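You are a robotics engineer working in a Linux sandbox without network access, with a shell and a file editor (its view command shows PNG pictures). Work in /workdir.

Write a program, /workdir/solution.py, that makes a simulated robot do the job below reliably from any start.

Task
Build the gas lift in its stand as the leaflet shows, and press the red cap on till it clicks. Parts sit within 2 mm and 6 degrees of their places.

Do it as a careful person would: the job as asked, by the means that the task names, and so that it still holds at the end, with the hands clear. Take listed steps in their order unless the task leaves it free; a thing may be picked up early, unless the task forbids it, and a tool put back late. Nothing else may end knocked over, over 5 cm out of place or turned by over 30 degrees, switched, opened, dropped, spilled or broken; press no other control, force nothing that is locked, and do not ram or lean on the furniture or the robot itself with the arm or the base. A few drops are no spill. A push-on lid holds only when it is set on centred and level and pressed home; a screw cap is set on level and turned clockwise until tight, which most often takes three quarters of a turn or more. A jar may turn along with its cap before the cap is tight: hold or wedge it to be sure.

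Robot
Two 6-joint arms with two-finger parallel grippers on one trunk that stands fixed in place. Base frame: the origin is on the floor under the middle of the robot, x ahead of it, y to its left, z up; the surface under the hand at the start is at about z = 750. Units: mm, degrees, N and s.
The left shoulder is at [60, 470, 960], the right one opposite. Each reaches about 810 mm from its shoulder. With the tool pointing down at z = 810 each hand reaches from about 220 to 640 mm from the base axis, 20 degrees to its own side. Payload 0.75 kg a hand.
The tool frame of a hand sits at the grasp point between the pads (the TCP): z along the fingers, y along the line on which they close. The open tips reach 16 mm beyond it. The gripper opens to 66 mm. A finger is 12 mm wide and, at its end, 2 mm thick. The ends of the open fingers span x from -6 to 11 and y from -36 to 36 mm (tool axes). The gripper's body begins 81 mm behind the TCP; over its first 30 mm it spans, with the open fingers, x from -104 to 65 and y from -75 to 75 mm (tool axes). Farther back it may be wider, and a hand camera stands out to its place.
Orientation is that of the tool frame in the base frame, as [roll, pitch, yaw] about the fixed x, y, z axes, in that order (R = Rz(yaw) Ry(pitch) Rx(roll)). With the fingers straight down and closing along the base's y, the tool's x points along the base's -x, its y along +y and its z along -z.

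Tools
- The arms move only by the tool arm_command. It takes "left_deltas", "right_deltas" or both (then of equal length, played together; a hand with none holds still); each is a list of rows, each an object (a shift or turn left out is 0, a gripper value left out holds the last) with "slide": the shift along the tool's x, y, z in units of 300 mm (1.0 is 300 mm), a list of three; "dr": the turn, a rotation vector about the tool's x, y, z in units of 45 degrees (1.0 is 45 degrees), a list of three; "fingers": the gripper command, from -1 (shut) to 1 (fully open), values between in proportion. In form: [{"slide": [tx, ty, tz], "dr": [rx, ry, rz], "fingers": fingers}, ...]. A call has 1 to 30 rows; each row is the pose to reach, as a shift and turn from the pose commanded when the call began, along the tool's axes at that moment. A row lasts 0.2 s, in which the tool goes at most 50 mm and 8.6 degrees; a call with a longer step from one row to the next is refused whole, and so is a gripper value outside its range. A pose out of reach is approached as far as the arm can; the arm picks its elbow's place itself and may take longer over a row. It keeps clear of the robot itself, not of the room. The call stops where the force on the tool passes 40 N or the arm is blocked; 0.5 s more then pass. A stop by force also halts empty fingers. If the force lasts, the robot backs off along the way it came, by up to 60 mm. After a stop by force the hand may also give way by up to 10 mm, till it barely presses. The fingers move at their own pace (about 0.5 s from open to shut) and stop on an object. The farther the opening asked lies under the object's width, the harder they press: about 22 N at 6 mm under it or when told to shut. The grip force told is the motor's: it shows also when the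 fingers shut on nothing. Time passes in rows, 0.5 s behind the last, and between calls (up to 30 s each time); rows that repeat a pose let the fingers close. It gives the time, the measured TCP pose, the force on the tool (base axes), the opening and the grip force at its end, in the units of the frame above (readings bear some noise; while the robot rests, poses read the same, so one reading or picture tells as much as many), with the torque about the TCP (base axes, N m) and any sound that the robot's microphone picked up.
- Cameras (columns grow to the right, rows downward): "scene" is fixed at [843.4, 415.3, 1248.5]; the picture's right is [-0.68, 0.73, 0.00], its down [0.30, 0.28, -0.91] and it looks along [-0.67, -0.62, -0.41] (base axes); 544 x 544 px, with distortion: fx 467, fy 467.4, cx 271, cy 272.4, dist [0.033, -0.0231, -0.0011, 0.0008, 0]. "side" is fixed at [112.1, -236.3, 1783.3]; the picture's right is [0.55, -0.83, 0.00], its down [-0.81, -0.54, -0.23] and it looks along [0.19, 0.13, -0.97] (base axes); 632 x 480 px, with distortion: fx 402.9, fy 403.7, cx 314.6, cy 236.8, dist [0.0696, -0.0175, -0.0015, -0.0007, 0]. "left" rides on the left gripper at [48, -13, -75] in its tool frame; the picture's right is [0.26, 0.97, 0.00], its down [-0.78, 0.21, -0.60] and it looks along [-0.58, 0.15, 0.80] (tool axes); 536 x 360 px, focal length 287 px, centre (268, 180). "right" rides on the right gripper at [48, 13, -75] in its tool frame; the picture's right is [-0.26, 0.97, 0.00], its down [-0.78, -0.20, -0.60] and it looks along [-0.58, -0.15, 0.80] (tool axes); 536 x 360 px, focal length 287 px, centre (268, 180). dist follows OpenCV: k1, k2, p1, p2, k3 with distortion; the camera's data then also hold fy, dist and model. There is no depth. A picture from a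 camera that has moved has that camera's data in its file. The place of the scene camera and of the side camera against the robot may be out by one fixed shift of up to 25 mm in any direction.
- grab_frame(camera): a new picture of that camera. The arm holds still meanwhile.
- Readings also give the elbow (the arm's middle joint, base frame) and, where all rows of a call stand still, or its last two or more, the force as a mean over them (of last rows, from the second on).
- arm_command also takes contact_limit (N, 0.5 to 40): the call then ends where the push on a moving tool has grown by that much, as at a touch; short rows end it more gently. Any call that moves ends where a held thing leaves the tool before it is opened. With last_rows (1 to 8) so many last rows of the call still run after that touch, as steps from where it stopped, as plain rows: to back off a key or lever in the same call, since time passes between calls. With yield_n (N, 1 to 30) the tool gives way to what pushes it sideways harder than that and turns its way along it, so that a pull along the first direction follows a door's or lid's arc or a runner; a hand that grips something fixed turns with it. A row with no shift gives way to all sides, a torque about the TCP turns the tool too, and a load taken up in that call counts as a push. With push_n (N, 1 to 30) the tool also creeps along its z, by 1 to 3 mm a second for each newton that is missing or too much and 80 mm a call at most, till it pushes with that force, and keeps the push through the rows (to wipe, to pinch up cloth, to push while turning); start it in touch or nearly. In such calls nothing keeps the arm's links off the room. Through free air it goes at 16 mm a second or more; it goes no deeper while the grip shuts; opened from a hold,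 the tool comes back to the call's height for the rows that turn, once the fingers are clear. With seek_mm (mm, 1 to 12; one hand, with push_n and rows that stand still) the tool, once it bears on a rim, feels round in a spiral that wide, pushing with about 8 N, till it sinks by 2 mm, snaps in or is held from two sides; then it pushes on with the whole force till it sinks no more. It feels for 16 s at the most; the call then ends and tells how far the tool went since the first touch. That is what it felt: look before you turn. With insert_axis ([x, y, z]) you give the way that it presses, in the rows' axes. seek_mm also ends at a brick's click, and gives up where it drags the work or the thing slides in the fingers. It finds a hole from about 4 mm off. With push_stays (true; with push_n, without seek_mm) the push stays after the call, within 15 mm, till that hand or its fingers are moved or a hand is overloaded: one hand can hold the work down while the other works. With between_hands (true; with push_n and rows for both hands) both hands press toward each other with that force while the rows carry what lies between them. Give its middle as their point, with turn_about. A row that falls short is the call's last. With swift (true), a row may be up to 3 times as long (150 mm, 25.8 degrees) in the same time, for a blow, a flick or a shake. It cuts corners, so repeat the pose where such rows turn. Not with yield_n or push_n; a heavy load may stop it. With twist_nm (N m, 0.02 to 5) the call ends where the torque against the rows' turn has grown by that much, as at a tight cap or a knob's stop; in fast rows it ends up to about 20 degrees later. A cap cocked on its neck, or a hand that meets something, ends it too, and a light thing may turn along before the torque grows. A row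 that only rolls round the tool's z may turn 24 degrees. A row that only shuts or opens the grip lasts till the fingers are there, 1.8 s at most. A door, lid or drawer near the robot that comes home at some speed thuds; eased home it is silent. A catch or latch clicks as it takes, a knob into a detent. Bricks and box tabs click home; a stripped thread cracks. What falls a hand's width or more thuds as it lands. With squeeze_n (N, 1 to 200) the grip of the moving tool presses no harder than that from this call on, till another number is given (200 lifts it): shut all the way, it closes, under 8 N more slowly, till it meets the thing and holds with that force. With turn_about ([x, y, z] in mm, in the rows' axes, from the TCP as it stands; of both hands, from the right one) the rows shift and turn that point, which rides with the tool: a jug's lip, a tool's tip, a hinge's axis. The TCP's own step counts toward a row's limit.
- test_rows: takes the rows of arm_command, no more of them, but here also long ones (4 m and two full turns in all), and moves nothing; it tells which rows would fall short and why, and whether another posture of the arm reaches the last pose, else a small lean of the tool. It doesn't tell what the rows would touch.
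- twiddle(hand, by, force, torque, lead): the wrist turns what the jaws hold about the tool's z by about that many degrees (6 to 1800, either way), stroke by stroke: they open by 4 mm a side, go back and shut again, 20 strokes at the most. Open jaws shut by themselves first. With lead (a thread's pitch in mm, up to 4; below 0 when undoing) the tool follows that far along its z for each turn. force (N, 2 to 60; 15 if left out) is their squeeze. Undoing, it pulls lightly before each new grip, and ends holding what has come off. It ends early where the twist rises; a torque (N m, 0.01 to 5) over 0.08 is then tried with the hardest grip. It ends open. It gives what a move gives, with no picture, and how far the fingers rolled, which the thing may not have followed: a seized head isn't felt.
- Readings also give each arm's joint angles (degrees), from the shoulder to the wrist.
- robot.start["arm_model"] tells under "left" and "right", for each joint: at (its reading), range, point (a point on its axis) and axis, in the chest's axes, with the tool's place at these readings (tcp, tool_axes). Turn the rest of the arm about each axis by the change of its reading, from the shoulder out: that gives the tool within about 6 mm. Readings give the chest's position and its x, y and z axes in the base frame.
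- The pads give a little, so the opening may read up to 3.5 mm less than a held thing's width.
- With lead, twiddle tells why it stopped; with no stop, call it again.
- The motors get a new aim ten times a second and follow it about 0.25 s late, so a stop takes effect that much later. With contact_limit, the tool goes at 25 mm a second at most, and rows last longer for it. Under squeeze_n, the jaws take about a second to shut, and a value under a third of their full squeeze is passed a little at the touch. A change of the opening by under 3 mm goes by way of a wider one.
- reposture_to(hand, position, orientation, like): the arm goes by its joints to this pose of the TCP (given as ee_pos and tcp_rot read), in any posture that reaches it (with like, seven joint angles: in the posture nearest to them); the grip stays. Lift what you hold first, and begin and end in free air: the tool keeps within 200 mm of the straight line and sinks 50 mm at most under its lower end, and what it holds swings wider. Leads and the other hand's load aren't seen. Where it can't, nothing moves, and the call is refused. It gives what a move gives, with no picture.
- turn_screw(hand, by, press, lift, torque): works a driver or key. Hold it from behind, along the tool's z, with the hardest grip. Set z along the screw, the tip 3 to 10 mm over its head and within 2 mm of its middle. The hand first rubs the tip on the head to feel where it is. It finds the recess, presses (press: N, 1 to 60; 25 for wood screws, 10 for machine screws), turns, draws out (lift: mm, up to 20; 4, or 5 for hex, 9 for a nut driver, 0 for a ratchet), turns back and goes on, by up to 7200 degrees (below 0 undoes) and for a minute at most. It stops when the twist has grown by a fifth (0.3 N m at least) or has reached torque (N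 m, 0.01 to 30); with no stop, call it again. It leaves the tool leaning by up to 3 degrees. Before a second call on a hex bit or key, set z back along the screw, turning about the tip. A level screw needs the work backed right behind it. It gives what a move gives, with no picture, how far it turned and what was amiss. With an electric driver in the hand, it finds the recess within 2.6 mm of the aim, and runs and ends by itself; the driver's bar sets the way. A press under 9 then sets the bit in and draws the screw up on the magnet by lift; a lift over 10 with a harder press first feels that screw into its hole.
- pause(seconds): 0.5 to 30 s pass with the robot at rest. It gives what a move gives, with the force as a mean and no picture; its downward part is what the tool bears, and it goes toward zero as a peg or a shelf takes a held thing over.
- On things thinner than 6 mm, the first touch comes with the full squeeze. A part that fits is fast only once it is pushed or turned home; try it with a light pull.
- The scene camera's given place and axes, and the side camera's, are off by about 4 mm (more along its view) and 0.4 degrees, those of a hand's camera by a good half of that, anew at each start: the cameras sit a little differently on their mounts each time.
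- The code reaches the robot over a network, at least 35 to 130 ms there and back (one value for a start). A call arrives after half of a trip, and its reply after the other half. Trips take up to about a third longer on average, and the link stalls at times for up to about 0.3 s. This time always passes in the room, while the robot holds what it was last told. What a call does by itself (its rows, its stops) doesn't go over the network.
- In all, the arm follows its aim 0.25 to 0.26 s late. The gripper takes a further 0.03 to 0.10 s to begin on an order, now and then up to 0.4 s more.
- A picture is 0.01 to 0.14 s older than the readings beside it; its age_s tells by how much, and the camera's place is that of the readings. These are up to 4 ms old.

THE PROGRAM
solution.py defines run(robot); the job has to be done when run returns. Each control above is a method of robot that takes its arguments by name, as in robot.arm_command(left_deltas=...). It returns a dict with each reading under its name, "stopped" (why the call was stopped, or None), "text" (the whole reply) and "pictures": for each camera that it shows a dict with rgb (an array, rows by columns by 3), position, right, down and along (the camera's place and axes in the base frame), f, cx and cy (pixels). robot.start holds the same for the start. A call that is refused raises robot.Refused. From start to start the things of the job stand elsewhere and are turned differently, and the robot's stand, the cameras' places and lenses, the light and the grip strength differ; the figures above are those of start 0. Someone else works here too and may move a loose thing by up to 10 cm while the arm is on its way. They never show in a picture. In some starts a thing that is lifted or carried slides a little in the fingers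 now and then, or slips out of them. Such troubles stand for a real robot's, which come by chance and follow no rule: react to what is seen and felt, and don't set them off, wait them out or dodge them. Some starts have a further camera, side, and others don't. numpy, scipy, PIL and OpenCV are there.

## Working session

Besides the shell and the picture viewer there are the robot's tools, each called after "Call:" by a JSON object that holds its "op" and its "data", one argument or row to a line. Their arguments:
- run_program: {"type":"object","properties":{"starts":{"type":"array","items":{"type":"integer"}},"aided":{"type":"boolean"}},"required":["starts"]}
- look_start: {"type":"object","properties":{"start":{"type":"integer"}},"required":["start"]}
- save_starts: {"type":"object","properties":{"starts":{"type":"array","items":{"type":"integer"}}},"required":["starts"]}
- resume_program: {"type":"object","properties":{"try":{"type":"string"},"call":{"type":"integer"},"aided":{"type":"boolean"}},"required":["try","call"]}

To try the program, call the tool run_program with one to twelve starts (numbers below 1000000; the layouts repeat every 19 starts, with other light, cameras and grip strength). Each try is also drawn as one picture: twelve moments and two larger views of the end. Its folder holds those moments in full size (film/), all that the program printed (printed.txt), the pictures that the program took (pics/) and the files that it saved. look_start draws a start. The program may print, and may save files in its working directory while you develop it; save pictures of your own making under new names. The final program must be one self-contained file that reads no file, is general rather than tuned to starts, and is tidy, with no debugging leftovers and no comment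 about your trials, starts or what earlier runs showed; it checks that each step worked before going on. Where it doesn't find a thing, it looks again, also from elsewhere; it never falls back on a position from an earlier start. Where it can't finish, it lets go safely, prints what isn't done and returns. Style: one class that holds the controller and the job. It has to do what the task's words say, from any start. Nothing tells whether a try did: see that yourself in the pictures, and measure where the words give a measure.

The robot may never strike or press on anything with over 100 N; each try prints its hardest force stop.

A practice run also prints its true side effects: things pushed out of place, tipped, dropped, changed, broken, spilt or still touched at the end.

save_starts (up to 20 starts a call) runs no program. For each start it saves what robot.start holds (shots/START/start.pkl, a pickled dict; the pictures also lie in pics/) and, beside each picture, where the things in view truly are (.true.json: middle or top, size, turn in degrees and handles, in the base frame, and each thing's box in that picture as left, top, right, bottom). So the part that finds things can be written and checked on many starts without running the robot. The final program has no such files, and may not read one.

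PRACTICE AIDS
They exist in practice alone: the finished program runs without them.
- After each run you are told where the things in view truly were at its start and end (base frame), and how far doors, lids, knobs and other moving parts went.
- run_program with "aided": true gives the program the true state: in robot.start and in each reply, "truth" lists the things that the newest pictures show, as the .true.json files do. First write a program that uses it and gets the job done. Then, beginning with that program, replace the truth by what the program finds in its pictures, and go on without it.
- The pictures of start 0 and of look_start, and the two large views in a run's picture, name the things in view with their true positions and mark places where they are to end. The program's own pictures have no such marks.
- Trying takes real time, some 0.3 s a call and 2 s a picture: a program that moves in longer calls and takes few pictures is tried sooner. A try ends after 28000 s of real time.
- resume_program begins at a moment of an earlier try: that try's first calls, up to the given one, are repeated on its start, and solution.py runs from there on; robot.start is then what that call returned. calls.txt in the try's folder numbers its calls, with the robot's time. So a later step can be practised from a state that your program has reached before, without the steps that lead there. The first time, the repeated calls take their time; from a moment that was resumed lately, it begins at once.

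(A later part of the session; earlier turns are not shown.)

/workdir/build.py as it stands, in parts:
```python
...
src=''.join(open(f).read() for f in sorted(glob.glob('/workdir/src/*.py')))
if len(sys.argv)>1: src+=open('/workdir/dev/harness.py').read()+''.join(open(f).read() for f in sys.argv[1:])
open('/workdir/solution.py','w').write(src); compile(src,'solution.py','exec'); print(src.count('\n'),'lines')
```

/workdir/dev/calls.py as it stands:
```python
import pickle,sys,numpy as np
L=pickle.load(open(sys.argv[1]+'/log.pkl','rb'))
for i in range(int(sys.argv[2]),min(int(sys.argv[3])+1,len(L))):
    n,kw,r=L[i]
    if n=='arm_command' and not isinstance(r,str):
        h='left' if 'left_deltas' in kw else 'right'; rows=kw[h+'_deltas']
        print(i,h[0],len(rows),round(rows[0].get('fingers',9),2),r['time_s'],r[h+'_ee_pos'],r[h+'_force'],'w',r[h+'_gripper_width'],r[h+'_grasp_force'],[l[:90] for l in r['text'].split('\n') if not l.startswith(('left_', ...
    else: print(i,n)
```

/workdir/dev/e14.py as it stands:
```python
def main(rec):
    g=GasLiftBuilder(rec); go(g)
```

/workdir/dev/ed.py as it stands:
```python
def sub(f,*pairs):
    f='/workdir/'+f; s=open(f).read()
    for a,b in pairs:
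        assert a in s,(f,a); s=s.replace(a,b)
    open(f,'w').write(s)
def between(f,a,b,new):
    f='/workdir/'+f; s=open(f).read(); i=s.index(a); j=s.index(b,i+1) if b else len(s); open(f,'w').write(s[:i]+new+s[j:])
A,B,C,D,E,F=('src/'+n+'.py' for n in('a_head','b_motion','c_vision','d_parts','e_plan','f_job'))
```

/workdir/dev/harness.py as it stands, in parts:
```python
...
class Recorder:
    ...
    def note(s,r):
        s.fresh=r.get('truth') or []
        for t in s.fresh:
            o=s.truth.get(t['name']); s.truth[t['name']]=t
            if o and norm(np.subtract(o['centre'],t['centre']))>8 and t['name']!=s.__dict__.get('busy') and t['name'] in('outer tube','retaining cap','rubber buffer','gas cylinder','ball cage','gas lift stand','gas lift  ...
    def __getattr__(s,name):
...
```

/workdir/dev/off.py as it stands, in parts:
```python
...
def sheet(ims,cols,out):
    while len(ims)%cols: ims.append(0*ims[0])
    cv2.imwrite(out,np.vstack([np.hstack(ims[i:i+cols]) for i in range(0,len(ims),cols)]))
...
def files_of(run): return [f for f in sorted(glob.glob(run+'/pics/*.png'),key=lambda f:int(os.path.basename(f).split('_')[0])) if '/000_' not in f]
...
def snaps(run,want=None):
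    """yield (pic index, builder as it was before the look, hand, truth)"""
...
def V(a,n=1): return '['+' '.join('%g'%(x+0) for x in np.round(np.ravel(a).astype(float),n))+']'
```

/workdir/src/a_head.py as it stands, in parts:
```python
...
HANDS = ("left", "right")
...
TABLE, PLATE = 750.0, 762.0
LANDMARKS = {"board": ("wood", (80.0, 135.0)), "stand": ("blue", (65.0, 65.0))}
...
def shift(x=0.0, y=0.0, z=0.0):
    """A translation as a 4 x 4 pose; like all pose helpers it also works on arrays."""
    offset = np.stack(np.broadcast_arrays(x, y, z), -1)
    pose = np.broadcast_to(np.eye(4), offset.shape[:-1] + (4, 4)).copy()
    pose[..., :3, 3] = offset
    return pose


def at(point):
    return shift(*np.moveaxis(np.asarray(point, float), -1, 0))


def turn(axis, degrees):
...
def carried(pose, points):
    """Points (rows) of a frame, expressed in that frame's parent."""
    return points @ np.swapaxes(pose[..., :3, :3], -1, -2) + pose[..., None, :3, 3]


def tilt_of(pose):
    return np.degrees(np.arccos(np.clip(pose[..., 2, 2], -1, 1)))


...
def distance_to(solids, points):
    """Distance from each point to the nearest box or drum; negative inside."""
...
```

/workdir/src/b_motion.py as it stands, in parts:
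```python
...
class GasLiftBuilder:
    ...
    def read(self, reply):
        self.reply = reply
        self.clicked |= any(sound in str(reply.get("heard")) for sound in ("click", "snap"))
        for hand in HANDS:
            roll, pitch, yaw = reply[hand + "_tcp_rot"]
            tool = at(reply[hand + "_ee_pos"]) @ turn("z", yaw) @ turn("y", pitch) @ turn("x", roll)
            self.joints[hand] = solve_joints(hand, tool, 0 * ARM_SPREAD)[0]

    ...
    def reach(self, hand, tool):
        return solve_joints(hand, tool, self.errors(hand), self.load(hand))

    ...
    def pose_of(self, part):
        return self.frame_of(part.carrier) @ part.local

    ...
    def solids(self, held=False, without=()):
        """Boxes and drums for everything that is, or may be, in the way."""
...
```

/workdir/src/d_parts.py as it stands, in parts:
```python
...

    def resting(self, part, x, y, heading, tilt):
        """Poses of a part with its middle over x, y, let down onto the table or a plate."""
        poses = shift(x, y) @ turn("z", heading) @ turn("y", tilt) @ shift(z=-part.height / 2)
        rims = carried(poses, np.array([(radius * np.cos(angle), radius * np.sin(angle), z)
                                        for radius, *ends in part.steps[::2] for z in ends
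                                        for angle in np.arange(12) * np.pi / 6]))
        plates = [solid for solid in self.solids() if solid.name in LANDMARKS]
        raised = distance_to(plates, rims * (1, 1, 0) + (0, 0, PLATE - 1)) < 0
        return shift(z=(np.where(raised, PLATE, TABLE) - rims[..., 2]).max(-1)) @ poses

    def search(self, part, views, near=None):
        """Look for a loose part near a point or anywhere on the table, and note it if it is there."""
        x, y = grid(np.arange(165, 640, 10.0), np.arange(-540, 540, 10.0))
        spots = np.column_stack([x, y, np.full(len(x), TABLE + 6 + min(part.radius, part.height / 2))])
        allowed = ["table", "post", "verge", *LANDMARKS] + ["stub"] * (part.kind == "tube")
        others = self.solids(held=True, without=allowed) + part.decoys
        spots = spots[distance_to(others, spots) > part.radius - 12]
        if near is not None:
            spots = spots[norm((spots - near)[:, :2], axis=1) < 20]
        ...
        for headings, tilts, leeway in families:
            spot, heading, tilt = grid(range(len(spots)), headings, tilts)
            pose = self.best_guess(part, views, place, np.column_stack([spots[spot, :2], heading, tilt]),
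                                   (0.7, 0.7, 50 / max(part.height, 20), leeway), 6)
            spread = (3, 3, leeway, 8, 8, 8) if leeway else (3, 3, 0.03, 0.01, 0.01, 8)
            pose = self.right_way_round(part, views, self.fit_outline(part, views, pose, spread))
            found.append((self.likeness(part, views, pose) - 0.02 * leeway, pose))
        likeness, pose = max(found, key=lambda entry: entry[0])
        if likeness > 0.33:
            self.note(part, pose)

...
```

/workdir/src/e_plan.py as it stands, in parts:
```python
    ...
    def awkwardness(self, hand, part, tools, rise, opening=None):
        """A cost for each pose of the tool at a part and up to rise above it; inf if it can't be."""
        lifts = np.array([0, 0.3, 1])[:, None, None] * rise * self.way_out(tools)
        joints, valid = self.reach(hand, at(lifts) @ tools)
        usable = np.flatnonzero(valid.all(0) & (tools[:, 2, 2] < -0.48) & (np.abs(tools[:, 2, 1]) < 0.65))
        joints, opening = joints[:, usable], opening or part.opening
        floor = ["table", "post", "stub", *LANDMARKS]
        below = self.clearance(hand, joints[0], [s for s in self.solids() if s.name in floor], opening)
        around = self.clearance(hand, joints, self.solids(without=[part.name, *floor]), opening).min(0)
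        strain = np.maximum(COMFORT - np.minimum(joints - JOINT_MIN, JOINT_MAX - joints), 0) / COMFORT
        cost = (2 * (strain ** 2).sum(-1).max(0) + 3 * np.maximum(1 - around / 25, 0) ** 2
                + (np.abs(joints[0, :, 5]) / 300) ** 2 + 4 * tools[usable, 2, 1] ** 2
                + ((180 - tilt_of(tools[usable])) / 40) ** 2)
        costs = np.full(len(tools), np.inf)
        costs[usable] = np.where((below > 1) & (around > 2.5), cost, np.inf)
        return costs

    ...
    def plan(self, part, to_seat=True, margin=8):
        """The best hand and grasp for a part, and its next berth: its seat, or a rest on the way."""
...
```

```bash
cd /workdir && cat > /tmp/e.py <<'E'
exec(open('dev/ed.py').read())
between(D,'    def resting(self','    def search(self','''    def sunk(self, part, poses):
        """How deep a part at these poses lies in the table or a plate; negative where it floats."""
        rims = carried(poses, np.array([(radius * np.cos(angle), radius * np.sin(angle), z)
                                        for radius, *ends in part.steps[::2] for z in ends
                                        for angle in np.arange(12) * np.pi / 6]))
        plates = [solid for solid in self.solids() if solid.name in LANDMARKS]
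        raised = distance_to(plates, rims * (1, 1, 0) + (0, 0, PLATE - 1)) < 0
        return (np.where(raised, PLATE, TABLE) - rims[..., 2]).max(-1)

    def resting(self, part, x, y, heading, tilt):
        """Poses of a part with its middle over x, y, let down onto the table or a plate."""
        poses = shift(x, y) @ turn("z", heading) @ turn("y", tilt) @ shift(z=-part.height / 2)
        return shift(z=self.sunk(part, poses)) @ poses

''')
sub(D,('''        if likeness > 0.33:
            self.note(part, pose)''','''        if likeness > 0.33:
            self.note(part, shift(z=np.clip(self.sunk(part, pose), 0, 4)) @ pose)'''))
sub(E,('''(tools[:, 2, 2] < -0.48) & (np.abs(tools[:, 2, 1]) < 0.65))''','''(tools[:, 2, 2] < 0.1 * held - 0.48) & (np.abs(tools[:, 2, 1]) < 0.65))'''),
('''        joints, valid = self.reach(hand, at(lifts) @ tools)
        usable''','''        joints, valid = self.reach(hand, at(lifts) @ tools)
        held = part.carrier in HANDS  # the grasp is given by now, so more has to be put up with
        usable'''),
("(below > 1) & (around > 2.5), cost,","(below > 1 - 5 * held) & (around > 2.5), cost + np.maximum(1 - below, 0),"))
sub('dev/harness.py',("t['name']!=s.__dict__.get('busy')","t['name']!=s.__dict__.get('busy') and abs(o['centre'][2]-t['centre'][2])<5"))
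E
python /tmp/e.py; cat > dev/t9.py <<'E'
exec(open('/workdir/dev/off.py').read())
for a in sys.argv[1:]:
  run,k,i=a.split(':')
  for k,g,h,t in snaps('runs/'+run,[int(k)]):
    p=g.parts[int(i)]; t=time.time(); hand,grasp,b=g.plan(p); print(a,p.carrier,hand,b.final,V(g.pose_of(b)[:3,3]),tilt_of(b.local),V(p.local[:3,3]),'%.0fs'%(time.time()-t))
E
python dev/t9.py 025_start111:38:1 025_start112:86:6 025_start99:47:1
```

```text
025_start111:38:1 right right False [355.8 64.6 750] 0.0 [5.1 -0.3 18.3] 1s
025_start112:86:6 left left False [399.1 14.7 762] 0.0 [10.5 0.2 14.5] 1s
025_start99:47:1 right right False [349.2 -11.9 750] 0.0 [2.3 0 17.4] 1s
```

```bash
cd /workdir && awk 'length>120{print FILENAME":"FNR": "length}' src/*.py; awk 'length>110' src/*.py | wc -l; awk 'length>100' src/*.py | wc -l; cat build.py; python build.py dev/spy.py dev/e14.py
```

```text
src/b_motion.py:18: 142
22
100
import sys,glob
src=''.join(open(f).read() for f in sorted(glob.glob('/workdir/src/*.py')))
if len(sys.argv)>1: src+=open('/workdir/dev/harness.py').read()+''.join(open(f).read() for f in sys.argv[1:])
open('/workdir/solution.py','w').write(src); compile(src,'solution.py','exec'); print(src.count('\n'),'lines')
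1656 lines
```

Call:
{"op": "run_program", "data": {
  "starts": [131,133,136,137,138,142,144,148],
  "aided": true
}}

```text
start 131: the program ran to its end; ended at 860 s after 458 calls; force stops 0; side effects: none; picture: runs/026_start131/film.png
truly, at the start (base frame, mm): gas lift stand middle [340.0, 268.0, 771.0], turned 159.0 degrees; gas cylinder middle [461.0, -3.0, 851.0], turned -93.0 degrees; rubber buffer middle [302.0, -52.0, 758.0], turned 92.0 degrees; bearing washer middle [373.0, -53.0, 771.0], turned -93.0 degrees; ball cage middle [369.0, -118.0, 772.0], turned -93.0 degrees; bearing washer middle [366.0, -183.0, 771.0], turned -93.0 degrees; outer tube middle [458.0, -337.0, 775.0], turned 32.0 degrees; retaining cap middle [457.0, 60.0, 761.0], turned -5.0 degrees; gas lift parts board middle [416.0, -91.0, 766.0], turned -93.0 degrees; screw middle [586.0, 324.0, 821.0], turned -90.0 degrees; gas lift leaflet middle [720.0, 90.0, 963.0], turned -90.0 degrees; screw middle [713.0, 316.0, 821.0], turned -90.0 degrees; flat screwdriver middle [768.0, -142.0, 764.0], turned 6.0 degrees; screw middle [690.0, 469.0, 769.0], turned -159.0 degrees; screw middle [692.0, 475.0, 766.0], turned -45.0 degrees
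truly, at the end (base frame, mm): gas lift stand middle [340.0, 268.0, 771.0], turned 159.0 degrees; gas cylinder middle [340.0, 268.0, 855.0], turned -41.0 degrees; rubber buffer middle [339.0, 268.0, 884.0], turned -162.0 degrees; bearing washer middle [340.0, 268.0, 917.0], turned 18.0 degrees; ball cage middle [340.0, 268.0, 921.0], turned 17.0 degrees; bearing washer middle [340.0, 268.0, 924.0], turned 25.0 degrees; outer tube middle [339.0, 268.0, 867.0], turned -143.0 degrees; retaining cap middle [340.0, 268.0, 940.0], turned 164.0 degrees
truly, parts that move: tension knob turns from 0 (shut) to 2160 (open) degrees: 720 at the start, 720 to 720 on the way, 720 at the end; gas lift column slides from 0 (shut) to 100 (open) mm: 100 at the start, 100 to 100 on the way, 100 at the end; rocking housing turns from 0 (shut) to 12 (open) degrees: -0 at the start, -0 to -0 on the way, -0 at the end; height lever turns from 0 (shut) to 10 (open) degrees: -0 at the start, -0 to -0 on the way, -0 at the end; spares carton back bottom flap turns from 90 (shut) to 0 (open) degrees: 0 at the start, 0 to 0 on the way, 0 at the end
The gas lift is built and its cap has clicked.

start 133: the program ran to its end; ended at 1035 s after 483 calls; force stops 0; side effects: none; picture: runs/026_start133/film.png
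truly, at the start (base frame, mm): gas lift stand middle [323.0, 171.0, 771.0], turned -89.0 degrees; gas cylinder middle [335.0, -50.0, 851.0], turned -93.0 degrees; rubber buffer middle [286.0, -232.0, 770.0], turned -16.0 degrees; bearing washer middle [248.0, -101.0, 771.0], turned -93.0 degrees; ball cage middle [244.0, -165.0, 772.0], turned -93.0 degrees; bearing washer middle [241.0, -230.0, 771.0], turned -93.0 degrees; outer tube middle [205.0, -372.0, 775.0], turned -3.0 degrees; retaining cap middle [277.0, 21.0, 761.0], turned 5.0 degrees; tension knob middle [614.0, -389.0, 846.0], turned to 720.0 degrees (shut 0.0, open 2160.0); rocking housing middle [669.0, -385.0, 809.0], turned to -0.0 degrees (shut 0.0, open 12.0); gas lift column middle [696.0, -384.0, 1078.0], slid to 100.0 (shut 0.0, open 100.0); gas lift leaflet middle [620.0, 40.0, 963.0], turned -90.0 degrees; height lever middle [689.0, -592.0, 800.0], turned to -0.0 degrees (shut 0.0, open 10.0); tilt mechanism middle [680.0, -385.0, 773.0], turned -86.0 degrees; gas lift parts board middle [291.0, -138.0, 766.0], turned -93.0 degrees; screw middle [486.0, 274.0, 821.0], turned -90.0 degrees
truly, at the end (base frame, mm): gas lift stand middle [323.0, 171.0, 771.0], turned -89.0 degrees; gas cylinder middle [323.0, 171.0, 855.0], turned -55.0 degrees; rubber buffer middle [323.0, 171.0, 884.0], turned 74.0 degrees; bearing washer middle [323.0, 171.0, 917.0], turned -144.0 degrees; ball cage middle [323.0, 171.0, 921.0], turned -148.0 degrees; bearing washer middle [190.0, -249.0, 757.0], turned 47.0 degrees; outer tube middle [205.0, -372.0, 775.0], turned -3.0 degrees; retaining cap middle [277.0, 21.0, 761.0], turned 5.0 degrees; screw middle [486.0, 274.0, 821.0], turned -90.0 degrees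; gas lift leaflet middle [620.0, 40.0, 963.0], turned -90.0 degrees; gas lift column middle [696.0, -384.0, 1078.0], slid to 100.0 (shut 0.0, open 100.0); tension knob middle [614.0, -389.0, 846.0], turned to 720.0 degrees (shut 0.0, open 2160.0); cross-head screwdriver middle [516.0, 450.0, 764.0], turned -95.0 degrees; chair seat middle [678.0, 82.0, 790.0], turned -90.0 degrees; gas lift parts board middle [285.0, -134.0, 766.0], turned -92.0 degrees; screw tray middle [642.0, 449.0, 770.0], turned -90.0 degrees
truly, parts that move: tension knob turns from 0 (shut) to 2160 (open) degrees: 720 at the start, 720 to 720 on the way, 720 at the end; rocking housing turns from 0 (shut) to 12 (open) degrees: -0 at the start, -0 to -0 on the way, -0 at the end; gas lift column slides from 0 (shut) to 100 (open) mm: 100 at the start, 100 to 100 on the way, 100 at the end; height lever turns from 0 (shut) to 10 (open) degrees: -0 at the start, -0 to -0 on the way, -0 at the end
Trouble: neither hand can deal with the upper washer.
Trouble: neither hand can deal with the upper washer.
Trouble: the upper washer slipped out of the fingers.
Trouble: the upper washer isn't on its seat.
Trouble: the upper washer isn't where it was.
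Trouble: the upper washer isn't on its seat.
Trouble: the fingers didn't get hold of the upper washer.
Trouble: the upper washer isn't on its seat.
Trouble: the upper washer isn't on its seat.
rec)
         ~~~~^^^^^
  File "solution.py", line 1656, in main
    g=GasLiftBuilder(rec); go(g)
                           ~~^^^
  File "solution.py", line 1654, in go
    g.stand_back=sb; g.pick=pk; g.build(); P('END',[p.name for p in g.undone()],'cpu %.0f'%time.process_time())
                                ~~~~~~~^^
  File "solution.py", line 1551, in build
    self.stand_back()
    ~~~~~~~~~~~~~~~^^
  File "solution.py", line 1651, in sb
    if n[0]>MAXT[0]: raise SystemError('too many troubles')
                     ^^^^^^^^^^^^^^^^^^^^^^^^^^^^^^^^^^^^^^
SystemError: too many troubles

start 136: the program ran to its end; ended at 1036 s after 375 calls; force stops 0; side effects: gl cylinder on the floor; picture: runs/026_start136/film.png
truly, at the start (base frame, mm): gas lift stand middle [448.0, 207.0, 771.0], turned 111.0 degrees; gas cylinder middle [507.0, -10.0, 851.0], turned -92.0 degrees; rubber buffer middle [477.0, 50.0, 764.0], turned 79.0 degrees; bearing washer middle [420.0, -61.0, 771.0], turned -92.0 degrees; ball cage middle [417.0, -126.0, 772.0], turned -92.0 degrees; bearing washer middle [414.0, -191.0, 771.0], turned -92.0 degrees; outer tube middle [417.0, -339.0, 774.0], turned 179.0 degrees; retaining cap middle [391.0, 73.0, 759.0], turned -155.0 degrees; gas lift parts board middle [463.0, -98.0, 766.0], turned -92.0 degrees; screw middle [636.0, 324.0, 821.0], turned -90.0 degrees
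truly, at the end (base frame, mm): gas lift stand middle [448.0, 207.0, 771.0], turned 111.0 degrees; gas cylinder middle [1266.0, 345.0, 14.0], turned -113.0 degrees; rubber buffer middle [475.0, 79.0, 763.0], turned 2.0 degrees; bearing washer middle [420.0, -31.0, 771.0], turned -88.0 degrees; ball cage middle [423.0, -96.0, 772.0], turned -88.0 degrees; bearing washer middle [425.0, -161.0, 771.0], turned -88.0 degrees; outer tube middle [417.0, -339.0, 774.0], turned 179.0 degrees; retaining cap middle [391.0, 79.0, 759.0], turned -156.0 degrees; screw middle [636.0, 324.0, 821.0], turned -90.0 degrees; screw middle [763.0, 316.0, 821.0], turned -90.0 degrees; screw middle [740.0, 469.0, 769.0], turned -159.0 degrees; screw middle [742.0, 475.0, 766.0], turned -45.0 degrees; cross-head screwdriver middle [666.0, 500.0, 764.0], turned -95.0 degrees; screw middle [726.0, 520.0, 770.0], turned 172.0 degrees; screw middle [757.0, 478.0, 771.0], turned 26.0 degrees; screw middle [756.0, 474.0, 766.0], turned -141.0 degrees
truly, parts that move: tension knob turns from 0 (shut) to 2160 (open) degrees: 720 at the start, 720 to 720 on the way, 720 at the end; rocking housing turns from 0 (shut) to 12 (open) degrees: -0 at the start, -0 to -0 on the way, -0 at the end; gas lift column slides from 0 (shut) to 100 (open) mm: 100 at the start, 100 to 100 on the way, 100 at the end; height lever turns from 0 (shut) to 10 (open) degrees: -0 at the start, -0 to -0 on the way, -0 at the end
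Trouble: the gas cylinder slipped out of the fingers.
Trouble: the gas cylinder isn't on its seat.
Trouble: the gas cylinder isn't on its seat.
Trouble: the gas cylinder isn't on its seat.
Trouble: the gas cylinder isn't on its seat.
Trouble: the gas cylinder isn't on its seat.
Trouble: the gas cylinder isn't on its seat.
Trouble: the gas cylinder isn't on its seat.
Trouble: the gas cylinder isn't on its seat.
rec)
         ~~~~^^^^^
  File "solution.py", line 1656, in main
    g=GasLiftBuilder(rec); go(g)
                           ~~^^^
  File "solution.py", line 1654, in go
    g.stand_back=sb; g.pick=pk; g.build(); P('END',[p.name for p in g.undone()],'cpu %.0f'%time.process_time())
                                ~~~~~~~^^
  File "solution.py", line 1551, in build
    self.stand_back()
    ~~~~~~~~~~~~~~~^^
  File "solution.py", line 1651, in sb
    if n[0]>MAXT[0]: raise SystemError('too many troubles')
                     ^^^^^^^^^^^^^^^^^^^^^^^^^^^^^^^^^^^^^^
SystemError: too many troubles

start 137: the program ran to its end; ended at 943 s after 490 calls; force stops 0; side effects: none; picture: runs/026_start137/film.png
truly, at the start (base frame, mm): gas lift stand middle [448.0, 95.0, 771.0], turned -101.0 degrees; gas cylinder middle [511.0, -95.0, 851.0], turned -92.0 degrees; rubber buffer middle [355.0, -346.0, 758.0], turned 10.0 degrees; bearing washer middle [425.0, -148.0, 771.0], turned -92.0 degrees; ball cage middle [423.0, -213.0, 772.0], turned -92.0 degrees; bearing washer middle [421.0, -278.0, 771.0], turned -92.0 degrees; outer tube middle [422.0, -81.0, 825.0], turned 57.0 degrees; retaining cap middle [494.0, -24.0, 761.0], turned 172.0 degrees; screw middle [636.0, 224.0, 821.0], turned -90.0 degrees; gas lift parts board middle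 [469.0, -184.0, 766.0], turned -92.0 degrees; gas lift leaflet middle [770.0, -10.0, 963.0], turned -90.0 degrees
truly, at the end (base frame, mm): gas lift stand middle [448.0, 95.0, 771.0], turned -101.0 degrees; gas cylinder middle [448.0, 95.0, 855.0], turned -50.0 degrees; rubber buffer middle [448.0, 95.0, 884.0], turned 92.0 degrees; bearing washer middle [448.0, 95.0, 917.0], turned -106.0 degrees; ball cage middle [448.0, 94.0, 921.0], turned -110.0 degrees; bearing washer middle [448.0, 94.0, 924.0], turned -179.0 degrees; outer tube middle [448.0, 94.0, 867.0], turned 60.0 degrees; retaining cap middle [448.0, 95.0, 940.0], turned -166.0 degrees
truly, parts that move: gas lift column slides from 0 (shut) to 100 (open) mm: 100 at the start, 100 to 100 on the way, 100 at the end; tension knob turns from 0 (shut) to 2160 (open) degrees: 720 at the start, 720 to 720 on the way, 720 at the end; spares carton right wall turns from 90 (shut) to 0 (open) degrees: 2 at the start, 2 to 2 on the way, 2 at the end; spares carton back wall turns from 90 (shut) to 0 (open) degrees: 178 at the start, 178 to 178 on the way, 178 at the end
The gas lift is built and its cap has clicked.

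start 138: the program ran to its end; ended at 883 s after 473 calls; force stops 0; side effects: none; picture: runs/026_start138/film.png
truly, at the start (base frame, mm): gas lift stand middle [363.0, 167.0, 771.0], turned 56.0 degrees; gas cylinder middle [456.0, 3.0, 851.0], turned -90.0 degrees; rubber buffer middle [323.0, -139.0, 758.0], turned 66.0 degrees; bearing washer middle [371.0, -52.0, 771.0], turned -90.0 degrees; ball cage middle [372.0, -117.0, 772.0], turned -90.0 degrees; bearing washer middle [372.0, -182.0, 771.0], turned -90.0 degrees; outer tube middle [482.0, -335.0, 775.0], turned 2.0 degrees; retaining cap middle [351.0, -285.0, 759.0], turned -92.0 degrees; gas lift parts board middle [417.0, -87.0, 766.0], turned -90.0 degrees; tension knob middle [714.0, -339.0, 846.0], turned to 720.0 degrees (shut 0.0, open 2160.0); screw middle [586.0, 324.0, 821.0], turned -90.0 degrees; gas lift leaflet middle [720.0, 90.0, 963.0], turned -90.0 degrees; flat screwdriver middle [768.0, -142.0, 764.0], turned 6.0 degrees; gas lift column middle [796.0, -334.0, 1078.0], slid to 100.0 (shut 0.0, open 100.0); rocking housing middle [769.0, -335.0, 809.0], turned to -0.0 degrees (shut 0.0, open 12.0)
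truly, at the end (base frame, mm): gas lift stand middle [363.0, 167.0, 771.0], turned 56.0 degrees; gas cylinder middle [363.0, 167.0, 855.0], turned -91.0 degrees; rubber buffer middle [362.0, 166.0, 884.0], turned 115.0 degrees; bearing washer middle [362.0, 167.0, 917.0], turned 0.0 degrees; ball cage middle [362.0, 167.0, 921.0], turned -150.0 degrees; bearing washer middle [362.0, 167.0, 924.0], turned 14.0 degrees; outer tube middle [362.0, 166.0, 867.0], turned 76.0 degrees; retaining cap middle [363.0, 167.0, 940.0], turned -33.0 degrees; screw middle [586.0, 324.0, 821.0], turned -90.0 degrees
truly, parts that move: tension knob turns from 0 (shut) to 2160 (open) degrees: 720 at the start, 720 to 720 on the way, 720 at the end; gas lift column slides from 0 (shut) to 100 (open) mm: 100 at the start, 100 to 100 on the way, 100 at the end; rocking housing turns from 0 (shut) to 12 (open) degrees: -0 at the start, -0 to -0 on the way, -0 at the end; height lever turns from 0 (shut) to 10 (open) degrees: -0 at the start, -0 to -0 on the way, -0 at the end
The gas lift is built and its cap has clicked.

start 142: the program ran to its end; ended at 764 s after 400 calls; force stops 0; side effects: none; picture: runs/026_start142/film.png
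truly, at the start (base frame, mm): gas lift stand middle [425.0, 71.0, 771.0], turned -137.0 degrees; gas cylinder middle [502.0, -143.0, 851.0], turned -89.0 degrees; rubber buffer middle [463.0, -87.0, 764.0], turned -83.0 degrees; bearing washer middle [418.0, -199.0, 771.0], turned -89.0 degrees; ball cage middle [419.0, -264.0, 772.0], turned -89.0 degrees; bearing washer middle [420.0, -329.0, 771.0], turned -89.0 degrees; outer tube middle [465.0, -410.0, 813.0], turned -96.0 degrees; retaining cap middle [340.0, -142.0, 759.0], turned 17.0 degrees; gas lift parts board middle [464.0, -234.0, 766.0], turned -89.0 degrees; screw middle [636.0, 174.0, 821.0], turned -90.0 degrees
truly, at the end (base frame, mm): gas lift stand middle [425.0, 71.0, 771.0], turned -137.0 degrees; gas cylinder middle [425.0, 70.0, 855.0], turned -48.0 degrees; rubber buffer middle [426.0, 70.0, 884.0], turned -86.0 degrees; bearing washer middle [425.0, 70.0, 917.0], turned 54.0 degrees; ball cage middle [425.0, 70.0, 921.0], turned 86.0 degrees; bearing washer middle [425.0, 70.0, 924.0], turned 79.0 degrees; outer tube middle [425.0, 70.0, 867.0], turned -32.0 degrees; retaining cap middle [425.0, 70.0, 940.0], turned 39.0 degrees
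truly, parts that move: tension knob turns from 0 (shut) to 2160 (open) degrees: 720 at the start, 720 to 720 on the way, 720 at the end; rocking housing turns from 0 (shut) to 12 (open) degrees: -0 at the start, -0 to -0 on the way, -0 at the end; gas lift column slides from 0 (shut) to 100 (open) mm: 100 at the start, 100 to 100 on the way, 100 at the end
The gas lift is built and its cap has clicked.

start 144: the program ran to its end; ended at 767 s after 421 calls; force stops 0; side effects: none; picture: runs/026_start144/film.png
truly, at the start (base frame, mm): gas lift stand middle [425.0, 225.0, 771.0], turned -82.0 degrees; gas cylinder middle [425.0, -13.0, 851.0], turned -90.0 degrees; rubber buffer middle [373.0, -3.0, 770.0], turned 18.0 degrees; bearing washer middle [340.0, -68.0, 771.0], turned -90.0 degrees; ball cage middle [340.0, -133.0, 772.0], turned -90.0 degrees; bearing washer middle [340.0, -198.0, 771.0], turned -90.0 degrees; outer tube middle [514.0, -303.0, 775.0], turned 34.0 degrees; retaining cap middle [336.0, 72.0, 759.0], turned 54.0 degrees; gas lift parts board middle [385.0, -103.0, 766.0], turned -90.0 degrees; screw middle [586.0, 324.0, 821.0], turned -90.0 degrees
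truly, at the end (base frame, mm): gas lift stand middle [425.0, 225.0, 771.0], turned -82.0 degrees; gas cylinder middle [424.0, 225.0, 855.0], turned -41.0 degrees; rubber buffer middle [424.0, 225.0, 884.0], turned 78.0 degrees; bearing washer middle [424.0, 226.0, 917.0], turned 15.0 degrees; ball cage middle [424.0, 226.0, 921.0], turned 15.0 degrees; bearing washer middle [424.0, 226.0, 924.0], turned 28.0 degrees; outer tube middle [424.0, 225.0, 867.0], turned -113.0 degrees; retaining cap middle [424.0, 225.0, 940.0], turned 81.0 degrees; screw middle [586.0, 324.0, 821.0], turned -90.0 degrees
truly, parts that move: tension knob turns from 0 (shut) to 2160 (open) degrees: 720 at the start, 720 to 720 on the way, 720 at the end; gas lift column slides from 0 (shut) to 100 (open) mm: 100 at the start, 100 to 100 on the way, 100 at the end; rocking housing turns from 0 (shut) to 12 (open) degrees: -0 at the start, -0 to -0 on the way, -0 at the end; height lever turns from 0 (shut) to 10 (open) degrees: -0 at the start, -0 to -0 on the way, -0 at the end
The gas lift is built and its cap has clicked.

start 148: the program ran to its end; ended at 763 s after 415 calls; force stops 0; side effects: none; picture: runs/026_start148/film.png
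truly, at the start (base frame, mm): gas lift stand middle [369.0, 228.0, 771.0], turned 3.0 degrees; gas cylinder middle [365.0, 12.0, 851.0], turned -85.0 degrees; rubber buffer middle [332.0, 112.0, 758.0], turned 141.0 degrees; bearing washer middle [286.0, -51.0, 771.0], turned -85.0 degrees; ball cage middle [292.0, -116.0, 772.0], turned -85.0 degrees; bearing washer middle [298.0, -180.0, 771.0], turned -85.0 degrees; outer tube middle [356.0, -112.0, 825.0], turned -107.0 degrees; retaining cap middle [365.0, -277.0, 759.0], turned -110.0 degrees; gas lift parts board middle [334.0, -82.0, 766.0], turned -85.0 degrees; screw middle [536.0, 324.0, 821.0], turned -90.0 degrees; gas lift leaflet middle [670.0, 90.0, 963.0], turned -90.0 degrees; flat screwdriver middle [718.0, -142.0, 764.0], turned 6.0 degrees; screw middle [663.0, 317.0, 821.0], turned -90.0 degrees; tension knob middle [664.0, -339.0, 846.0], turned to 720.0 degrees (shut 0.0, open 2160.0)
truly, at the end (base frame, mm): gas lift stand middle [369.0, 228.0, 771.0], turned 3.0 degrees; gas cylinder middle [368.0, 228.0, 855.0], turned -71.0 degrees; rubber buffer middle [368.0, 228.0, 884.0], turned 156.0 degrees; bearing washer middle [369.0, 228.0, 917.0], turned -23.0 degrees; ball cage middle [369.0, 228.0, 921.0], turned 16.0 degrees; bearing washer middle [369.0, 227.0, 924.0], turned -49.0 degrees; outer tube middle [368.0, 227.0, 867.0], turned -107.0 degrees; retaining cap middle [368.0, 228.0, 940.0], turned -80.0 degrees; screw middle [536.0, 324.0, 821.0], turned -90.0 degrees; gas lift column middle [746.0, -334.0, 1078.0], slid to 100.0 (shut 0.0, open 100.0); tension knob middle [664.0, -339.0, 846.0], turned to 720.0 degrees (shut 0.0, open 2160.0); cross-head screwdriver middle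 [566.0, 500.0, 764.0], turned -95.0 degrees
truly, parts that move: tension knob turns from 0 (shut) to 2160 (open) degrees: 720 at the start, 720 to 720 on the way, 720 at the end; gas lift column slides from 0 (shut) to 100 (open) mm: 100 at the start, 100 to 100 on the way, 100 at the end; rocking housing turns from 0 (shut) to 12 (open) degrees: -0 at the start, -0 to -0 on the way, -0 at the end; height lever turns from 0 (shut) to 10 (open) degrees: -0 at the start, -0 to -0 on the way, -0 at the end
The gas lift is built and its cap has clicked.
```

```bash
cd /workdir; awk '/=== upper washer/{f=1} f' runs/026_start133/out.txt | cut -c1-140 | head -34; echo; awk '/=== gas/{f=1} f' runs/026_start136/out.txt | cut -c1-140 | head -18
```

```text
#234 p61 === upper washer right pitch 10 relay q[53 20 124 2 45 9]
#237 p62 confirm 0.64 m[-85.4 -398.5 9]/0 t[-84 -399 9]/0 b rip 0.8
#239 p63 confirm 0.66 m[-85.4 -398.5 9]/0 t[-84 -399 9]/0 b rip 1.0
#242 p63 sink 6..0 -> None F[3 2.9 3.7 3.7 2.7 3.9] lag[-1.9 -1.2 -1.6]
#245 p64 cg [0.67 0.68] w24.2 [1 -0.1 11][11.4 0] m[-83.3 -396.9 61]/2 t[-81 -398 61]/1 b
#245 p64 rest [246 -100 770]/0
#247 p65 cg [0.69 0.7] w24.2 [0.8 -0.2 11.5][11.9 -0.2] m[-77.2 -268.6 42.5]/1 t[-76 -270 44]/1 b
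#249 p66 cg [0.69 0.67] w24.2 [0.4 -0.3 12.3][12.9 0] m[-78.6 -268.4 25.2]/1 t[-78 -270 27]/1 b
#255 p66 sink 16..-12 -> 2.6 F[2.9 3.2 2.5 2.7 4.9 10] lag[-0.9 -1.1 4.1]
#256 p67 cg [0.67 0.68] w24.2 [0.1 -0.4 12.7][14.1 0.4] m[-79.5 -269.7 11.2]/1 t[-79 -271 14]/2 b
#260 p67 === upper washer left pitch 10  q[-70 57 53 -4 63 -147]
#263 p68 confirm 0.48 m[-79.9 -270.2 9]/0 t[-80 -273 10]/48 b rip 1.5
#265 p69 confirm 0.47 m[-80.7 -270 9]/0 t[-80 -273 10]/48 b rip 1.3
#269 p69 sink 6..0 -> None F[3.1 3.2 3.1 3.1 3.1 2.5] lag[-0.9 -0.4 0.9]
#272 p70 cg [0.65 0.33] w24.2 [5.2 0.4 10.2][56.9 1] m[-83.9 -272.1 54.9]/47 t[-82 -272 54]/48 bs
#272 p70 plan TROUBLE neither hand can deal with the upper washer [0.65 0.33]
#275 p71 cg [0.62 0.6] w23.8 [5.6 0.2 10][55.1 1.4] m[-82.1 -273.4 197.6]/45 t[-80 -274 196]/48 bs
#275 p71 plan TROUBLE neither hand can deal with the upper washer [0.62 0.6]
#278 p72 cg [0.62 0.61] w23.8 [5.5 0.1 10.2][54.3 2] m[-82.3 -273.8 197.5]/44 t[-80 -274 197]/48 bs
  #279 STOPPED stopped in row 3 (left hand): the held thing left the tool; the commanded pose is now the measured one
  #279 HEARD thud [0.1, -1.3, 3.2] [0.4, 0.1, 0.6]
#279 p72 travel TROUBLE the upper washer slipped out of the fingers [0.62 0.61]
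#302 p81 search washer [347 181 776]/87 [0.23 0.4 0.48]
#310 p84 search washer None [0.48 0.01 0.22]
#315 p86 seated False 0.58 d[0.2 0.3 -2.2] rip[1.3 7.7] m[0 0 162]/0 t[0 0 155]/0
#315 p86 advance TROUBLE the upper washer isn't on its seat [0.22 0.58]
#337 p95 === upper washer right pitch 10 relay q[53 21 124 2 45 9]
#339 p96 confirm 0.25 m[-84.5 -399 9]/0 t[-130 -420 -4]/31 b rip 1.1
#342 p97 confirm TROUBLE the upper washer isn't where it was [0.25 0.19]
#364 p106 search washer [350 170 775]/89 [0.18 0.29 0.55]
#372 p109 search washer None [0.55 0.12 0.25]
#377 p111 seated False 0.58 d[0.2 0.5 -2.1] rip[1.1 6.3] m[0 0 162]/0 t[0 0 155]/0
#377 p111 advance TROUBLE the upper washer isn't on its seat [0.25 0.58]
#399 p120 === upper washer left pitch 10  q[-70 57 53 -4 63 -147]

#72 p28 === gas cylinder left pitch -30  q[-49 50 55 6 46 0]
#74 p29 confirm 0.41 m[57.8 -218.1 89.5]/0 t[59 -217 89]/0 b 
#76 p30 confirm 0.58 m[57.9 -218.1 89.5]/0 t[59 -217 89]/0 b 
#79 p30 sink 6..0 -> None F[2.8 2.9 2.9 2.7 2.9] lag[1.1 -0.2 2]
#82 p31 cg [0.31 0.19] w10.4 [33.3 -0.7 133][-22.1 0.4] m[74.3 -237.8 112]/8 t[56 -214 90]/2 b
  #83 STOPPED stopped in row 14 (left hand): the held thing left the tool; the commanded pose is now the measured one
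#83 p31 travel TROUBLE the gas cylinder slipped out of the fingers [0.31 0.19]
  #84 HEARD thud [-0.7, -0.1, -4.4] [1.6, 0.2, 2.2]
  #89 MOVED rubber buffer [477.0, 49.0, 764.0] [475.0, 79.0, 763.0] 90
  #89 MOVED ball cage [417.0, -126.0, 772.0] [423.0, -96.0, 772.0] 0
  #93 MOVED gas lift parts board [463.0, -98.0, 766.0] [466.0, -64.0, 766.0] 0
#121 p47 search cylinder None [0.09 0.14 0.2]
#126 p49 seated False 0.10 d[0.2 0.3 0.4] rip m[0 0 93.5]/0 t[818 138 -748]/90
#126 p49 advance TROUBLE the gas cylinder isn't on its seat [0.2 0.1]
#154 p61 search cylinder None [0.08 0.18 0.33]
#159 p63 seated False 0.09 d[0.1 -0.4 -0.9] rip m[0 0 93.5]/0 t[818 138 -748]/90
#159 p63 advance TROUBLE the gas cylinder isn't on its seat [0.33 0.09]
#187 p75 search cylinder None [0.07 0.26 0.27]
```

```bash
cd /workdir && python dev/calls.py runs/026_start136 78 84; python dev/calls.py runs/026_start133 253 260;  python dev/calls.py runs/026_start133 277 279; python - <<'E'
exec(open('/workdir/dev/off.py').read())
f=files_of('runs/026_start133'); ims=[cv2.resize(cv2.imread(f[k])[60:240,178:358],(320,320),interpolation=cv2.INTER_CUBIC) for k in (66,67,69)]
f=files_of('runs/026_start136'); ims+=[cv2.resize(cv2.imread(f[k])[:,88:448],(320,320),interpolation=cv2.INTER_AREA) for k in (29,30,31)]
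sheet(ims,3,'my/a.png')
E
```

```text
78 l 2 9 209.7 [503.8, -18.1, 868.8] [0.4, 1.1, 2.7] w 41.0 0.0 
79 l 2 9 210.7 [503.9, -18.5, 865.9] [1.6, -1.0, 2.9] w 41.0 0.1 
80 l 6 -1.0 212.6 [503.7, -19.2, 865.9] [0.9, -1.5, 4.8] w 27.4 33.0 
81 l 8 9 214.8 [503.1, -19.1, 914.4] [0.6, -0.1, 0.1] w 10.4 33.4 
82 grab_frame
83 l 15 9 219.3 [441.3, 191.7, 955.5] [-4.5, 6.1, -1.8] w 0.0 18.8 ['stopped in row 14 (left hand): the held thing left the tool; the commanded pose is now the']
84 l 6 9 221.1 [444.6, 188.0, 997.0] [-0.7, -0.1, -4.4] w 0.0 19.9 ['heard: thud']
253 r 2 9 489.9 [245.7, -93.1, 785.1] [0.0, 1.0, 2.7] w 24.2 33.1 
254 r 2 9 490.8 [245.4, -94.0, 782.0] [-0.8, 0.0, 4.9] w 24.2 33.0 
255 r 2 9 491.8 [245.5, -94.0, 781.9] [-3.7, -5.1, 10.0] w 24.2 32.9 
256 grab_frame
257 r 2 9 493.4 [245.4, -94.5, 782.4] [-0.3, 1.3, -2.3] w 24.2 32.3 
258 r 3 0.18 494.8 [245.6, -95.0, 783.0] [-2.5, -3.1, -1.9] w 39.4 0.2 
259 r 3 1.0 496.2 [246.0, -93.8, 782.7] [-0.7, 1.1, -2.5] w 65.9 0.0 
260 r 8 9 498.4 [246.7, -92.4, 831.5] [1.2, 0.4, -4.3] w 65.9 0.1 
277 r 3 9 530.6 [363.8, -471.4, 1148.5] [2.6, 0.8, 0.8] w 65.9 0.0 
278 grab_frame
279 l 28 9 532.9 [246.5, -96.1, 982.1] [0.1, -1.3, 3.2] w 0.0 26.1 ['heard: thud', 'stopped in row 3 (left hand): the held thing left the tool; the commanded pose is now the ']
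```

View /workdir/my/a.png

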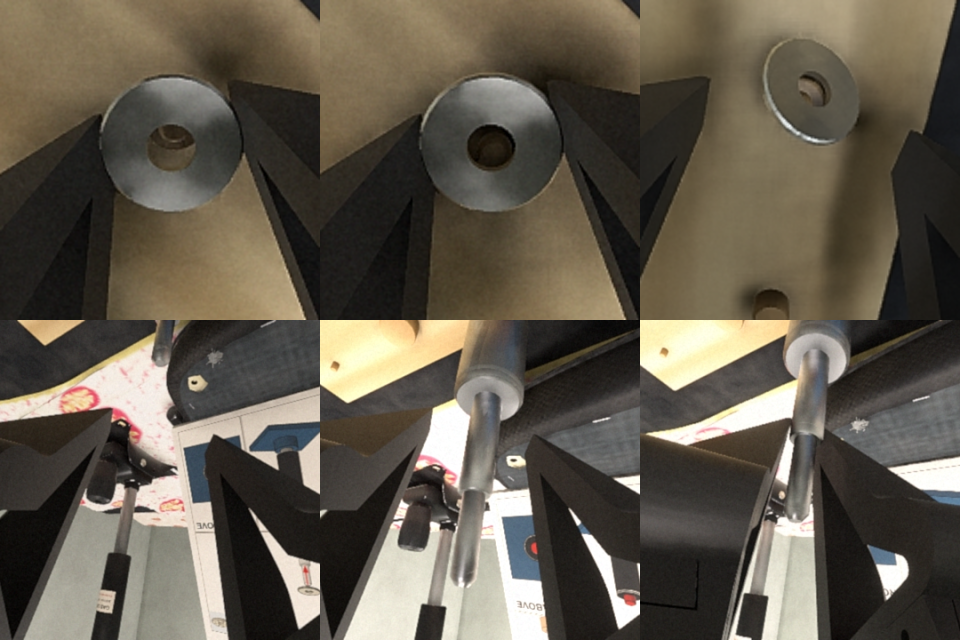

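```bash
cd /workdir && python - <<'E'
import glob,re,collections,numpy as np
D=collections.defaultdict(list); H=[]
for f in sorted(glob.glob('runs/02[3-6]*/out.txt')):
    name=None; n=0; rest=False
    for l in open(f):
        m=re.search(r'=== \w+ (\w+)',l)
        if m: name=m[1]; n=0; rest=False
        if ' rest ' in l: rest=True
        m=re.search(r'confirm (\d\.\d\d)',l)
        if m and n<2: D[name,n].append(float(m[1])); n+=1
        m=re.search(r'sink \d+..-12 -> (\S+)',l)
        if m and rest and name in('washer','cage'): H.append(m[1])
for k in sorted(D): a=np.sort(D[k]); print(k,len(a),a[:8],np.median(a))
print(sorted(H,key=float))
E
```

```text
('buffer', 0) 35 [0.67 0.67 0.67 0.67 0.68 0.68 0.69 0.69] 0.72
('buffer', 1) 34 [0.68 0.68 0.69 0.69 0.7  0.7  0.7  0.7 ] 0.72
('cage', 0) 30 [0.53 0.55 0.57 0.57 0.58 0.58 0.58 0.58] 0.6
('cage', 1) 30 [0.49 0.58 0.58 0.58 0.58 0.58 0.59 0.59] 0.61
('cap', 0) 31 [0.46 0.66 0.66 0.66 0.68 0.68 0.68 0.68] 0.73
('cap', 1) 31 [0.44 0.62 0.66 0.66 0.66 0.67 0.67 0.68] 0.71
('cylinder', 0) 35 [0.34 0.38 0.39 0.41 0.41 0.43 0.47 0.47] 0.53
('cylinder', 1) 35 [0.44 0.55 0.57 0.57 0.58 0.58 0.58 0.59] 0.61
('tube', 0) 35 [0.54 0.56 0.58 0.59 0.6  0.61 0.62 0.62] 0.67
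('tube', 1) 35 [0.57 0.58 0.59 0.59 0.61 0.62 0.63 0.63] 0.66
('washer', 0) 64 [0.25 0.25 0.48 0.63 0.64 0.65 0.65 0.65] 0.7
('washer', 1) 63 [0.29 0.47 0.62 0.64 0.65 0.66 0.66 0.66] 0.71
['-1.3', '-1.1', '-0.7', '-0.7', '-0.5', '-0.2', '-0.1', '-0.1', '0.1', '0.1', '0.2', '0.4', '2.6']
```

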